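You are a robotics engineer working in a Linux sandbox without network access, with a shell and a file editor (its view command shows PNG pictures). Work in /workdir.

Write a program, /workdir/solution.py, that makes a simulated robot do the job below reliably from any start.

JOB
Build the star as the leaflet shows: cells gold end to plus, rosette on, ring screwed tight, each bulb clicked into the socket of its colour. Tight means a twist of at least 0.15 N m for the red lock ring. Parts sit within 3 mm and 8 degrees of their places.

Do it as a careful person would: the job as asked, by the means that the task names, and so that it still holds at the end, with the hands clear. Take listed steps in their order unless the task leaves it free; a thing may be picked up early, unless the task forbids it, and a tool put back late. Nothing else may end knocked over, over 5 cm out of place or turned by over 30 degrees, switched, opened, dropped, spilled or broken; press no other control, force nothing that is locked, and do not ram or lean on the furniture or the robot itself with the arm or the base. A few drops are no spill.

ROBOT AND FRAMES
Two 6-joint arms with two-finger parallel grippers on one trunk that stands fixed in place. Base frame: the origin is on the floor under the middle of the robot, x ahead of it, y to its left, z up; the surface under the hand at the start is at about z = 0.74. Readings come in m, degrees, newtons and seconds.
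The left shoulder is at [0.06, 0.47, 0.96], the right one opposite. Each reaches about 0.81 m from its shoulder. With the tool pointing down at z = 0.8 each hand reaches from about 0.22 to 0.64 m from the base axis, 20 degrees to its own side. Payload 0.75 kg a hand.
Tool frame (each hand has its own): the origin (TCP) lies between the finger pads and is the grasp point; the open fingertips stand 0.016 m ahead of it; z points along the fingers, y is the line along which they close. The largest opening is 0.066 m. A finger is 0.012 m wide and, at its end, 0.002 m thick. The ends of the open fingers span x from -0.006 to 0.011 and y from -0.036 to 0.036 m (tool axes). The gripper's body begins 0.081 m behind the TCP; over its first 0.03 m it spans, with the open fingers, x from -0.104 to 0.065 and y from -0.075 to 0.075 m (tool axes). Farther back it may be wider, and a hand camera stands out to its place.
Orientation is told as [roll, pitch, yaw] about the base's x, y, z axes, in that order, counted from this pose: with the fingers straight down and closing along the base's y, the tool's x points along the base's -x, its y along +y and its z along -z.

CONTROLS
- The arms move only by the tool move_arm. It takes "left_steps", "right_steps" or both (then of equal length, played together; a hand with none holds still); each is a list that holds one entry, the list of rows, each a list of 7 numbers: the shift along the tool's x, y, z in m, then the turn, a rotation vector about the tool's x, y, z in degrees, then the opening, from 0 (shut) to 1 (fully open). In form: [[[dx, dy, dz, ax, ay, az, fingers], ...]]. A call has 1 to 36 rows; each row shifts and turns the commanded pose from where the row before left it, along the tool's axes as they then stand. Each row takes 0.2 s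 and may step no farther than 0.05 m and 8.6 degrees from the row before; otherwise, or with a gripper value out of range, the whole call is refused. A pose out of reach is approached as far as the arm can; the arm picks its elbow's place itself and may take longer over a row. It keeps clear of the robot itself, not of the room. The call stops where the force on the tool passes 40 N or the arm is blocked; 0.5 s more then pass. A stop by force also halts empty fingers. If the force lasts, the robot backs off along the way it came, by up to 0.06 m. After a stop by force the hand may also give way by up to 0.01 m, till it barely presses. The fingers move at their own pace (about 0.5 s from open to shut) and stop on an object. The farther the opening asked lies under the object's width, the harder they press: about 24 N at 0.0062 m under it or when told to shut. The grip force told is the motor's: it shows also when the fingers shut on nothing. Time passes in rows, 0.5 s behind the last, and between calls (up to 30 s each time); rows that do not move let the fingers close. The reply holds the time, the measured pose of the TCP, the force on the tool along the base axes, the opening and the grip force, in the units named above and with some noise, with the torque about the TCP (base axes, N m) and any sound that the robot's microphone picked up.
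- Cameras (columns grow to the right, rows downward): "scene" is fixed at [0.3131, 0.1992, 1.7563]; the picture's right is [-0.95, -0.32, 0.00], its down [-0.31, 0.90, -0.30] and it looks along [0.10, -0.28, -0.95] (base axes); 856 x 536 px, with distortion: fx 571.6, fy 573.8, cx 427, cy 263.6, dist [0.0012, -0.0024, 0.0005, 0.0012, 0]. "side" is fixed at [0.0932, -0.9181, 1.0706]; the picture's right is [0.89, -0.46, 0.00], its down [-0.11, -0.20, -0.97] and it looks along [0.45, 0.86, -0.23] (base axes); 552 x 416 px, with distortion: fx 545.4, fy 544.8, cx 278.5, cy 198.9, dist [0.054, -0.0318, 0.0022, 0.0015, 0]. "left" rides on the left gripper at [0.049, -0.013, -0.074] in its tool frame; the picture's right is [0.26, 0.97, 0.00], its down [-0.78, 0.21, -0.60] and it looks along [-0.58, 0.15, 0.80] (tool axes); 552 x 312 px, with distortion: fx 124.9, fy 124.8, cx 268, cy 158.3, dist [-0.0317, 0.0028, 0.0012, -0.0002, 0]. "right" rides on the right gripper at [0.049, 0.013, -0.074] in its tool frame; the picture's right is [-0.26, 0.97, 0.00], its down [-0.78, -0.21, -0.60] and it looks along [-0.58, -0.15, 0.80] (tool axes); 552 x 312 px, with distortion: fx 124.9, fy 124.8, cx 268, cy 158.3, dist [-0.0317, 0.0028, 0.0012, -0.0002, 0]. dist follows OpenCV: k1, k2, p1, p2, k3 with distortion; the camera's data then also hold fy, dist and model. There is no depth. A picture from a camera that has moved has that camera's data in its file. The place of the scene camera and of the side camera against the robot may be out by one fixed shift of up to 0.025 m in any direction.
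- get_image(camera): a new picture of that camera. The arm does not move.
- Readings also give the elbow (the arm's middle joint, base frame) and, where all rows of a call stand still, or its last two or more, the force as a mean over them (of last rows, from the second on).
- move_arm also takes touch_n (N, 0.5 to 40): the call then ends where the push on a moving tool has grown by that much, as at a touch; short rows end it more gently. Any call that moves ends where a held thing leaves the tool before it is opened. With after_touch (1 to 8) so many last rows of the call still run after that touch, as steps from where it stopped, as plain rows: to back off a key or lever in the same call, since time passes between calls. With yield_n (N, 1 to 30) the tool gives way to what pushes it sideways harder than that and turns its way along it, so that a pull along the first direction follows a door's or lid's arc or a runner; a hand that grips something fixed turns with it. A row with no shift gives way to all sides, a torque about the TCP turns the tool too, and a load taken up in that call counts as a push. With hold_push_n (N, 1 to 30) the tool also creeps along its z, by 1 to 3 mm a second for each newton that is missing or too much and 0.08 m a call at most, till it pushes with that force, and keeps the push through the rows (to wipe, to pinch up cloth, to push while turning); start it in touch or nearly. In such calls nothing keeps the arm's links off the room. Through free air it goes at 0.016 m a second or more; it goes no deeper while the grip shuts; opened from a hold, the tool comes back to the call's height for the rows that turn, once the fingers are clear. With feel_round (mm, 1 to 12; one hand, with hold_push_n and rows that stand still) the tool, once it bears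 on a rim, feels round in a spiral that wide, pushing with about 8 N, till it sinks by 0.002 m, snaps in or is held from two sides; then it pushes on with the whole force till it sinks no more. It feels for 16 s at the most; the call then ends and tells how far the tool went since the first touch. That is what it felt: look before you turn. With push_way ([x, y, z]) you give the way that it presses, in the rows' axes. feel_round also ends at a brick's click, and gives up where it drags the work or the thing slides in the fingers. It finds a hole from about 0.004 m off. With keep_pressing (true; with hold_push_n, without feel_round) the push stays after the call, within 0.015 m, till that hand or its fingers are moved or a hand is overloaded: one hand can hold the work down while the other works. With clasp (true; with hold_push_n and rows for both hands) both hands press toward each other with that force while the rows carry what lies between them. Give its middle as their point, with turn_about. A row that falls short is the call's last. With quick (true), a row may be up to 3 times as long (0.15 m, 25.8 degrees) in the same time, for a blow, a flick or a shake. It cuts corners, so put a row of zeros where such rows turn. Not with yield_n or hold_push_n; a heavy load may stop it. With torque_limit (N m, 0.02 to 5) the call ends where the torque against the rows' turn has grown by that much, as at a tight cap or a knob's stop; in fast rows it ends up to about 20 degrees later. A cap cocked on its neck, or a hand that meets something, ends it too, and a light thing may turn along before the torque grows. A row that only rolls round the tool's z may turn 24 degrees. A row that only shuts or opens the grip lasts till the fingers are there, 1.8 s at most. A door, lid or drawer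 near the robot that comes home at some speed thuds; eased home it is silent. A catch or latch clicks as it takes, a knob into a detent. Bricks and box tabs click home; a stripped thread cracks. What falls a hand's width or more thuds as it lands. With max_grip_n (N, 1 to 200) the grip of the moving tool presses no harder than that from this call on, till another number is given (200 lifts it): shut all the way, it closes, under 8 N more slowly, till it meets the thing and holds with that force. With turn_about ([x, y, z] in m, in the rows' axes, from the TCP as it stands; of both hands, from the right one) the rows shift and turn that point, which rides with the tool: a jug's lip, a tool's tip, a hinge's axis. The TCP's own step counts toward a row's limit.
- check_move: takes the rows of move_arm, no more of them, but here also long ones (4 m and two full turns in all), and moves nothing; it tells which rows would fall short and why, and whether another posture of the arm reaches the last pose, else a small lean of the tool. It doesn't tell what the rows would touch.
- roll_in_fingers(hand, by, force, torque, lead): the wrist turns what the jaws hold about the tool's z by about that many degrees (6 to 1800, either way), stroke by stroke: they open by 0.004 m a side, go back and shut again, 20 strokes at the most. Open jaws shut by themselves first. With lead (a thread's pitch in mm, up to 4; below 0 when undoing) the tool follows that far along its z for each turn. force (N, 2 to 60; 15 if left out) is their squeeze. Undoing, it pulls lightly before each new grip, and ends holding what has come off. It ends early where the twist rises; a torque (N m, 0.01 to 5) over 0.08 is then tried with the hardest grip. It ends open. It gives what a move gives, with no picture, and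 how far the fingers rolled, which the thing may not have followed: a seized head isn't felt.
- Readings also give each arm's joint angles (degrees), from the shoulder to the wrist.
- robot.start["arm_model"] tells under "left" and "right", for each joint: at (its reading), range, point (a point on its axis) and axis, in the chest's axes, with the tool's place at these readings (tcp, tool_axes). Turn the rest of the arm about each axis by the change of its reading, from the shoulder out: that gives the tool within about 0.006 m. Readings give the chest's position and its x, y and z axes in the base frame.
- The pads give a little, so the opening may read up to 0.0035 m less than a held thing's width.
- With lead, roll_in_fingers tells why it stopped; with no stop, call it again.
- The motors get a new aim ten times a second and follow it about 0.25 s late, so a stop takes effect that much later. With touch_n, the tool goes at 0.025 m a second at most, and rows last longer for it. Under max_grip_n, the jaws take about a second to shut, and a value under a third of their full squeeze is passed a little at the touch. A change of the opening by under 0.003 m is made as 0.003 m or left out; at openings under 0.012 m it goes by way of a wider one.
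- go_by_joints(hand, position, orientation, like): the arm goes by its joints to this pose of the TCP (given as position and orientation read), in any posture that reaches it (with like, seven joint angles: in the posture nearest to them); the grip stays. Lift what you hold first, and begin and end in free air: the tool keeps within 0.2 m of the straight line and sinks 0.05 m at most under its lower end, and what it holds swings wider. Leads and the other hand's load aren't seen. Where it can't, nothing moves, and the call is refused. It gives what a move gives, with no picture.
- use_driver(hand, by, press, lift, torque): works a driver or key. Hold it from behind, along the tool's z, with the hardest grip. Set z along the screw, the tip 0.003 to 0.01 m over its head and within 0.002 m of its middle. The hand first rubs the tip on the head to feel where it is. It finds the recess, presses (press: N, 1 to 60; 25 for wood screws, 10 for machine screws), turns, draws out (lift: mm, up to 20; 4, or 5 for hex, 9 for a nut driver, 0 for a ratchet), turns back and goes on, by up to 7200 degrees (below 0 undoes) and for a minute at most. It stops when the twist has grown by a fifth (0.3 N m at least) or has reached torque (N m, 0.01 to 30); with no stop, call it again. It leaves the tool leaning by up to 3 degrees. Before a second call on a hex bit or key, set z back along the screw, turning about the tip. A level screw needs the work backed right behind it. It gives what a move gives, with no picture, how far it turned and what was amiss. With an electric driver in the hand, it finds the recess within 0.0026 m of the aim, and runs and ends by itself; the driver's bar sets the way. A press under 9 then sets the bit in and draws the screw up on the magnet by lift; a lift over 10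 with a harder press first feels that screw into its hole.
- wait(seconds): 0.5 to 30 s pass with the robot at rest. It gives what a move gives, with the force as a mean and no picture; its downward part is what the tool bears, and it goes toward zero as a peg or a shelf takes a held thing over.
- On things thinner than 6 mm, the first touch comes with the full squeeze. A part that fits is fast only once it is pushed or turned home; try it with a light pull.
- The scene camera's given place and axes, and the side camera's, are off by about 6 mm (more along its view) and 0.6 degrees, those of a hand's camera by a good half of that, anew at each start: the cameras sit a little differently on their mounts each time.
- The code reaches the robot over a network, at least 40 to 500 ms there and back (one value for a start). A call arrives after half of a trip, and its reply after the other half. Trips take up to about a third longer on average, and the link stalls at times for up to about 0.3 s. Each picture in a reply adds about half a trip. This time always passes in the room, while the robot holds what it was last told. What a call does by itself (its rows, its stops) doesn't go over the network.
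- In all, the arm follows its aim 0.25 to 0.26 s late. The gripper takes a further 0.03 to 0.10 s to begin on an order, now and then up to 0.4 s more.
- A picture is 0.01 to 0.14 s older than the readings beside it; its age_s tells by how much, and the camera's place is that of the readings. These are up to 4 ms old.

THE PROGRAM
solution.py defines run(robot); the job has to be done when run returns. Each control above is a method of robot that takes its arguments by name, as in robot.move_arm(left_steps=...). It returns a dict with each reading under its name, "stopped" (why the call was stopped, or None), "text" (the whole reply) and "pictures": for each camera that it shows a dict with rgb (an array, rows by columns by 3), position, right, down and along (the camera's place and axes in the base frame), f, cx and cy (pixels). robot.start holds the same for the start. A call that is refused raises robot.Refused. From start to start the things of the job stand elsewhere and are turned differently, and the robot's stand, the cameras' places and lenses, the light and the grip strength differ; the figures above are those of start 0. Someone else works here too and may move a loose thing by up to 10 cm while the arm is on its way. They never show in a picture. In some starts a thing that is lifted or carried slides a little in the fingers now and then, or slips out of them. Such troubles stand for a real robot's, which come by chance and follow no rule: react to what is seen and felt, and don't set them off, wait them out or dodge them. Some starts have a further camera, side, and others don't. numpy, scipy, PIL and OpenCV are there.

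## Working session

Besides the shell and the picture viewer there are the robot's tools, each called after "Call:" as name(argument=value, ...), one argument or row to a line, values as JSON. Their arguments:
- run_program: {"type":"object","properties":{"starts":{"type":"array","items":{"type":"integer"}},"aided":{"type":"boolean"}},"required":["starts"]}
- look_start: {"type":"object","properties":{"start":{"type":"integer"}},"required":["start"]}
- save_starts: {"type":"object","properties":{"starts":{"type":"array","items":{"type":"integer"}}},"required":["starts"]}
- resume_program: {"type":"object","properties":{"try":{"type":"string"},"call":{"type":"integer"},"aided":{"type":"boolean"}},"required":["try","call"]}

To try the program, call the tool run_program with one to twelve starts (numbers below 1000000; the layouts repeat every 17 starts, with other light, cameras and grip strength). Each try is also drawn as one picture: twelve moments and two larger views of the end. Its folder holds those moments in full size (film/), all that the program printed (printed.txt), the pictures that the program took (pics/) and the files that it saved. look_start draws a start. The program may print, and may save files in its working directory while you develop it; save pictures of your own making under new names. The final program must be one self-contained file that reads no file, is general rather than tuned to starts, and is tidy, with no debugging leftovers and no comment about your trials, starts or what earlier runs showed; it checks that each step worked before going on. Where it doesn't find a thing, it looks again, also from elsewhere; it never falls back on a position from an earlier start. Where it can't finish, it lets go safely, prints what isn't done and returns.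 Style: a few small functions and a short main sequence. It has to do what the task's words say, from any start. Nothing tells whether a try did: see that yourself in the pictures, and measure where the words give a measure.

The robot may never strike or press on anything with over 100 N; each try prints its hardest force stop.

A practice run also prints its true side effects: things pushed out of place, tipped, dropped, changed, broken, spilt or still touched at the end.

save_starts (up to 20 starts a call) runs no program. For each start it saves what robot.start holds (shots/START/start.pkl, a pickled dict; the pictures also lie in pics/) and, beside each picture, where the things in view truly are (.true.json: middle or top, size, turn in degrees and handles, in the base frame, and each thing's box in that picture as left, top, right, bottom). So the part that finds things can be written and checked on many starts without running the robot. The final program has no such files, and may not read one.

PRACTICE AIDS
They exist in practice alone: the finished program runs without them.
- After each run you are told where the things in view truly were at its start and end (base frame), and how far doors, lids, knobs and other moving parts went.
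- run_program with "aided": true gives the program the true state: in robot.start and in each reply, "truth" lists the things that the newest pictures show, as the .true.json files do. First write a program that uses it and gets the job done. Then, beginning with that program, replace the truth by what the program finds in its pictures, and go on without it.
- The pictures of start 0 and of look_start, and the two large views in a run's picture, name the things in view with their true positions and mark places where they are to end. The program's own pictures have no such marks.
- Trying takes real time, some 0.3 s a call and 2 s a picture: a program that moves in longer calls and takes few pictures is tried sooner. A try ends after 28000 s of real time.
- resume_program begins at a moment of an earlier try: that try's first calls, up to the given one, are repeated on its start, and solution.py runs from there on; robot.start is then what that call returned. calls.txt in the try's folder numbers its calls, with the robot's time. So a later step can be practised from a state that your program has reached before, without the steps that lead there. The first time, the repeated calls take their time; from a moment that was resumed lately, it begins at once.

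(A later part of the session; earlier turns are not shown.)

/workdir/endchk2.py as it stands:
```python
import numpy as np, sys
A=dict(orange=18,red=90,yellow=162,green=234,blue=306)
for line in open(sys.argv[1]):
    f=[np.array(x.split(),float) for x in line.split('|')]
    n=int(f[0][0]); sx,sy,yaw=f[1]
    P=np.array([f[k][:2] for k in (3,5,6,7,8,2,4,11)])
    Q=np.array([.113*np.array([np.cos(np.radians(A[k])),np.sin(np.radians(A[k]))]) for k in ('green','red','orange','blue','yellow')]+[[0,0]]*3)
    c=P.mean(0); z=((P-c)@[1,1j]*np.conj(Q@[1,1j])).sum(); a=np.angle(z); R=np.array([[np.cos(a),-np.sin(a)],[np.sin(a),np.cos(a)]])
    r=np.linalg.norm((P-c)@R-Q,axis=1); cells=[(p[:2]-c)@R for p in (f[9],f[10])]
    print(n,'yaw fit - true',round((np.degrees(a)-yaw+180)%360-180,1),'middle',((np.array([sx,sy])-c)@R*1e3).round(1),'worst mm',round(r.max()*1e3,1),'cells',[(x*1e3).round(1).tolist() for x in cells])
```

```bash
cd /workdir && cat > end074.txt <<'EOF'
512|.4 -.006 162|.405 .008 .783|.496 .073 .787|.405 .007 .822|.37 -.099 .787|.293 .008 .787|.37 .114 .787|.495 -.059 .787|.417 .045 .765 162|.392 -.031 .765 162|.405 .007 .796
513|.403 -.007 157|.409 .006 .783|.505 .063 .787|.408 .006 .822|.364 -.097 .787|.297 .017 .787|.384 .115 .787|.492 -.068 .787|.393 -.031 .765 157|.424 .043 .765 157|.408 .006 .796
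514|.404 .012 0|.404 -.003 .783|.339 -.093 .787|.405 -.002 .822|.404 .11 .787|.511 .033 .787|.471 -.093 .787|.298 .032 .787|.404 .038 .765 0|.405 -.042 .766 0|.405 -.002 .796
515|.391 .025 89|.405 .025 .783|.495 -.043 .787|.405 .024 .822|.293 .026 .787|.372 .131 .787|.497 .089 .787|.369 -.082 .787|.365 .025 .765 88|.445 .024 .765 89|.405 .024 .796
516|.416 -.009 -80|.403 -.011 .783|.302 .039 .787|.403 -.011 .822|.513 .008 .787|.455 -.11 .787|.324 -.091 .787|.419 .1 .787|.442 -.004 .765 -81|.363 -.018 .765 -80|.403 -.011 .796
517|.413 .019 -58|.401 .011 .783|.289 .02 .787|.401 .012 .822|.496 .071 .787|.487 -.06 .787|.359 -.092 .787|.374 .121 .787|.367 -.009 .766 -57|.435 .033 .765 -58|.401 .012 .796
518|.404 .041 12|.407 .027 .783|.361 -.076 .787|.406 .027 .822|.383 .136 .787|.503 .083 .787|.49 -.048 .787|.295 .038 .787|.415 -.012 .765 13|.398 .066 .765 12|.406 .027 .796
519|.395 .029 89|.409 .029 .783|.498 -.038 .787|.409 .029 .822|.297 .031 .787|.376 .136 .787|.5 .093 .787|.372 -.077 .787|.449 .028 .765 88|.369 .03 .765 89|.409 .029 .796
520|.386 .011 77|.4 .008 .783|.474 -.077 .787|.4 .008 .822|.291 .033 .787|.39 .119 .787|.503 .052 .787|.343 -.088 .787|.361 .017 .765 77|.439 -.001 .766 78|.4 .008 .796
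521|.427 .017 -76|.413 .013 .783|.309 .055 .787|.413 .013 .822|.522 .04 .787|.472 -.082 .787|.341 -.072 .787|.421 .125 .787|.374 .004 .766 -75|.452 .023 .765 -77|.413 .013 .796
522|.418 -.006 -126|.407 .002 .783|.372 .108 .787|.407 .002 .822|.498 -.063 .787|.373 -.105 .787|.295 .001 .787|.497 .068 .787|.374 .025 .765 -126|.439 -.021 .765 -125|.407 .002 .796
523|.424 .016 -79|.41 .013 .783|.309 .061 .787|.41 .013 .822|.52 .034 .787|.464 -.085 .787|.333 -.068 .787|.425 .124 .787|.371 .006 .765 -79|.449 .021 .765 -80|.41 .013 .796
EOF
python3 endchk2.py end074.txt; for d in runs/074_*; do cmp -s $d/solution.py solution.py || echo "DIFF $d"; done; ls runs/074_start514/pics/*.png | xargs -n1 basename | awk -F_ '$1>205 && $1<300' | tr '\n' ' '
```

```text
512 yaw fit - true -0.2 middle [ 0.5 14.2] worst mm 1.2 cells [[0.2, -39.5], [0.2, 40.5]]
513 yaw fit - true -0.5 middle [-0.2 14.1] worst mm 1.3 cells [[-0.6, 40.1], [0.4, -40.2]]
514 yaw fit - true 0.2 middle [-0.6 14.3] worst mm 1.0 cells [[-0.5, 40.3], [0.2, -39.8]]
515 yaw fit - true 0.2 middle [ 0.5 14.1] worst mm 1.2 cells [[0.2, 40.1], [0.3, -39.9]]
516 yaw fit - true -0.3 middle [ 0.4 13.4] worst mm 1.1 cells [[-0.2, 39.8], [0.3, -40.4]]
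517 yaw fit - true -0.1 middle [ 0.3 14. ] worst mm 1.1 cells [[-0.3, -39.9], [0.1, 40.0]]
518 yaw fit - true 0.2 middle [ 0.7 14.4] worst mm 1.3 cells [[0.3, -39.7], [0.1, 40.1]]
519 yaw fit - true 0.0 middle [-0.2 13.7] worst mm 1.5 cells [[-0.3, -40.3], [0.3, 39.8]]
520 yaw fit - true 0.1 middle [-0.1 14.5] worst mm 1.4 cells [[0.2, 40.2], [-0.0, -39.9]]
521 yaw fit - true -0.1 middle [-0.4 14.5] worst mm 1.5 cells [[-0.5, -40.1], [-0.2, 40.2]]
522 yaw fit - true 0.4 middle [-0.  13.5] worst mm 1.3 cells [[0.4, -40.3], [-0.0, 39.3]]
523 yaw fit - true -0.4 middle [-0.3 14.2] worst mm 1.2 cells [[-0.2, -39.8], [-0.6, 39.7]]
213_right.png 227_right.png 241_right.png 255_right.png 271_scene.png 274_right.png 280_right.png 282_right.png 292_right.png 298_scene.png 
```

View /workdir/runs/074_start514/film.png

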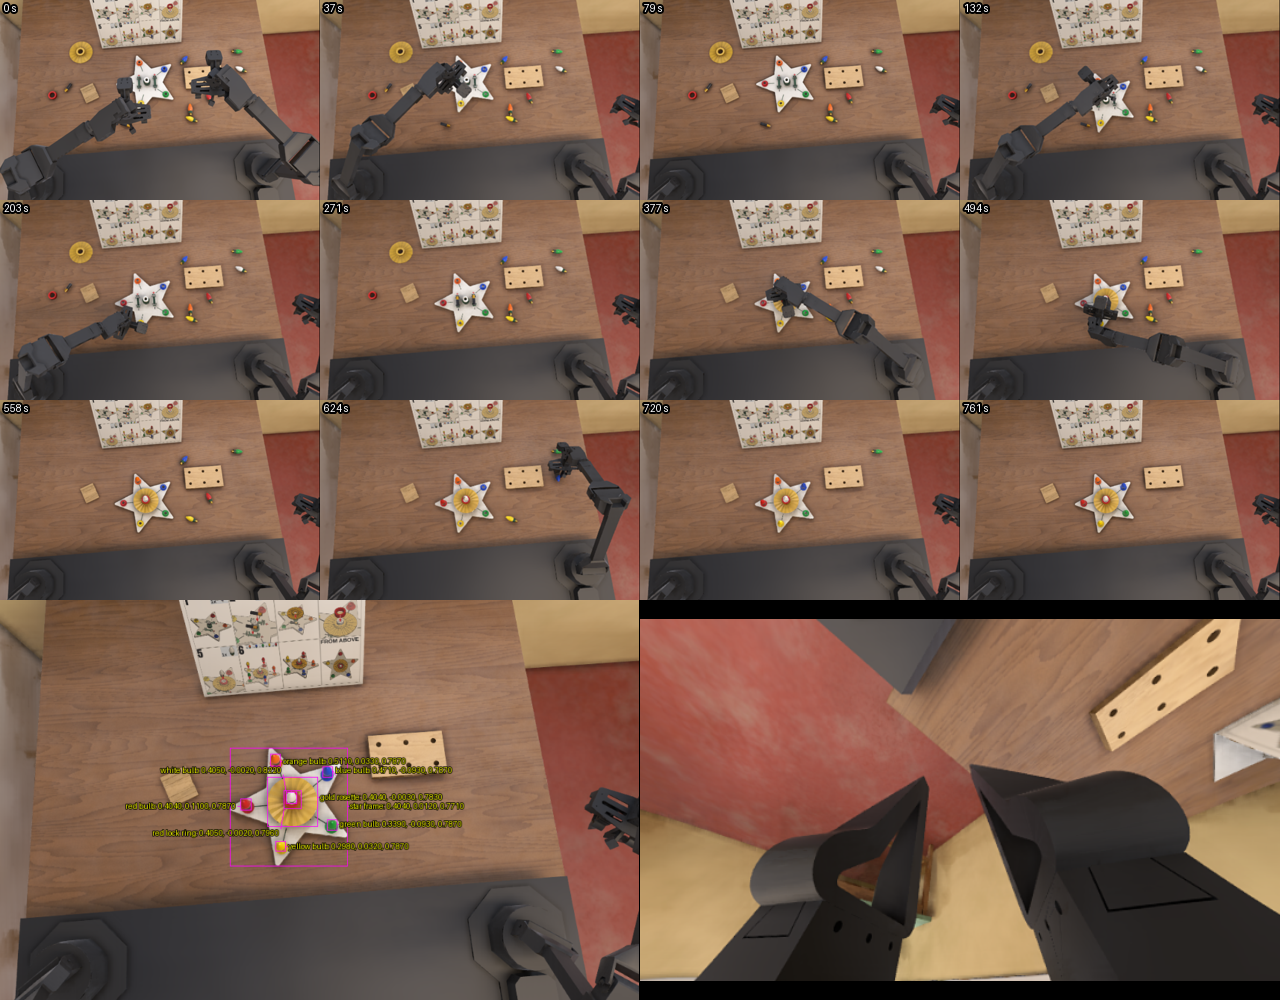

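```bash
cd /workdir && ls runs/074_start514/pics/*.png | xargs -n1 basename | awk -F_ '$1>265 && $1<325' | tr '\n' ' '; sed -n 272,304p runs/074_start514/calls.txt | tr '\n' ';'; python3 - <<'EOF'
import cv2,glob,numpy as np
fs=[f for f in sorted(glob.glob('runs/074_start514/pics/*_right.png')) if 273<int(f.split('/')[-1][:3])<310][:6]
T=[]
for f in fs:
    im=cv2.imread(f)[40:290,130:430];im=cv2.resize(im,None,fx=1.6,fy=1.6,interpolation=cv2.INTER_CUBIC);cv2.putText(im,f.split('/')[-1],(4,18),0,.6,(0,255,255),2);T.append(im)
while len(T)%3:T.append(T[0]*0)
cv2.imwrite('v/w514.png',np.vstack([np.hstack(T[i:i+3]) for i in range(0,len(T),3)]))
EOF
```

```text
271_scene.png 274_right.png 280_right.png 282_right.png 292_right.png 298_scene.png 301_right.png 303_scene.png 306_right.png 312_right.png 314_right.png 323_right.png 272 533.6 s go_by_joints;273 534.5 s move_arm;274 536.1 s move_arm;275 536.2 s get_image;276 542.5 s move_arm;277 542.6 s get_image;278 543.6 s go_by_joints;279 544.4 s go_by_joints;280 545.2 s go_by_joints;281 546.0 s go_by_joints;282 548.2 s move_arm;283 549.1 s go_by_joints;284 550.0 s move_arm;285 551.6 s move_arm;286 551.7 s get_image;287 557.6 s move_arm;288 557.7 s get_image;289 560.3 s move_arm;290 564.3 s move_arm;291 564.4 s get_image;292 565.5 s go_by_joints;293 566.3 s go_by_joints;294 567.1 s go_by_joints;295 568.1 s move_arm;296 569.6 s move_arm;297 569.7 s get_image;298 575.4 s move_arm;299 575.5 s get_image;300 576.7 s go_by_joints;301 577.5 s go_by_joints;302 578.3 s go_by_joints;303 579.1 s go_by_joints;304 581.2 s move_arm;
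```

View /workdir/v/w514.png

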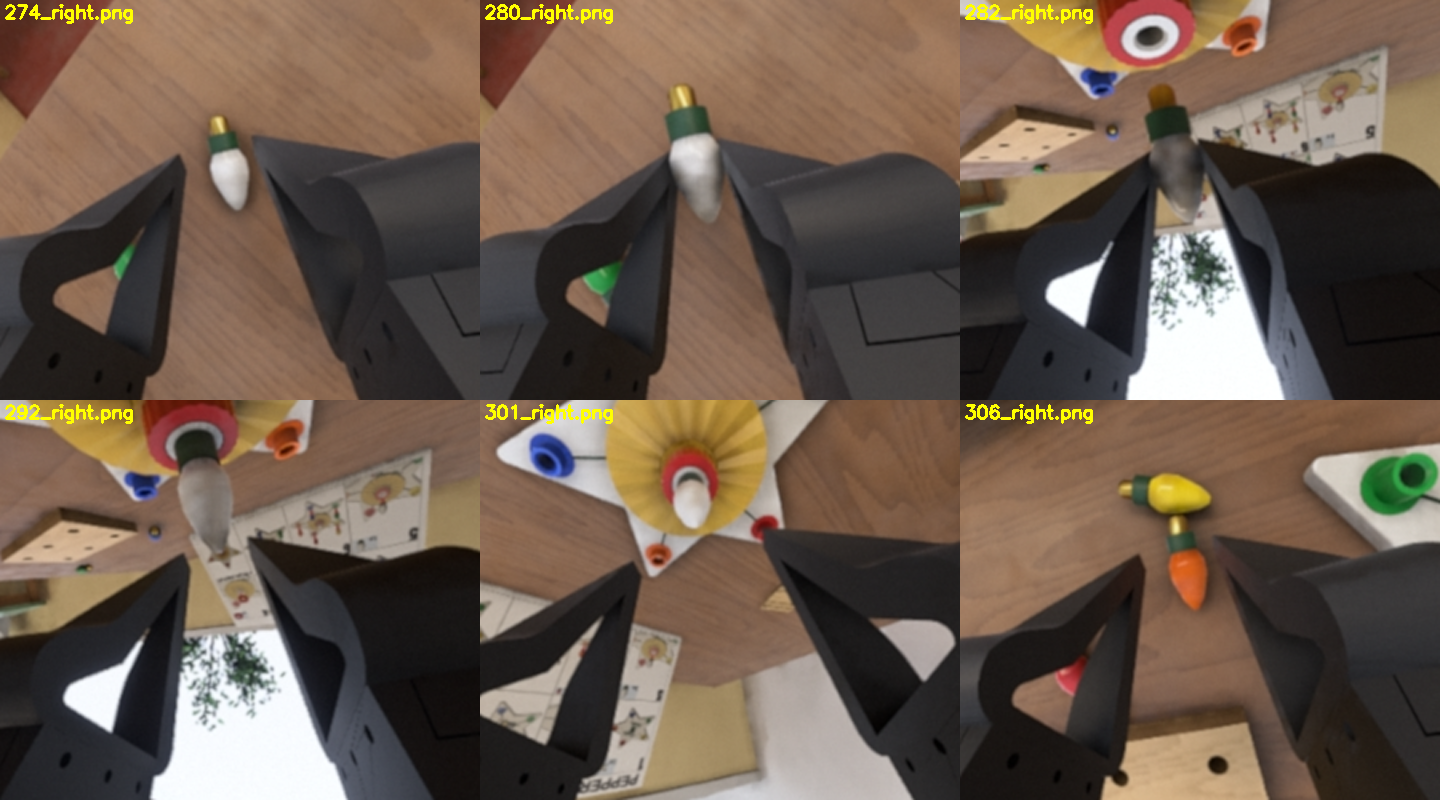

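```bash
cd /workdir && md5sum solution.py runs/074_start523/solution.py runs/073_start500/solution.py && python3 -c "import ast;ast.parse(open('solution.py').read());print('parses')"; grep -nE "# dev|note\(|pickle|open\(|truth|imwrite|import time|sleep" solution.py; grep -niE "(#|\"\"\").*\b(run [0-9]|start [0-9]|earlier run|practice|debug)" solution.py; grep -n "print(" solution.py; cat runs/07[34]_*/printed.txt | sort | uniq -c
```

```text
6d0d8d6478b5fe4ca7ad7c76f458ba63  solution.py
6d0d8d6478b5fe4ca7ad7c76f458ba63  runs/074_start523/solution.py
6d0d8d6478b5fe4ca7ad7c76f458ba63  runs/073_start500/solution.py
parses
1660:        print(f"While trying to {name}: {trouble}.")
1671:    print(f"Not done: {left}." if left else "The star is built.")
     24 The star is built.
      1 While trying to fit the first cell: the star frame is not where it was.
      1 While trying to fit the ring: the ring is not where it was.
      1 While trying to fit the rosette: the rosette is not where it was.
      1 While trying to fit the second cell: the second cell is not where it was.
      1 While trying to fit the white bulb: the white bulb is not fast on its seat.
      1 While trying to slide the star into reach: the star frame is not where it was.
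```

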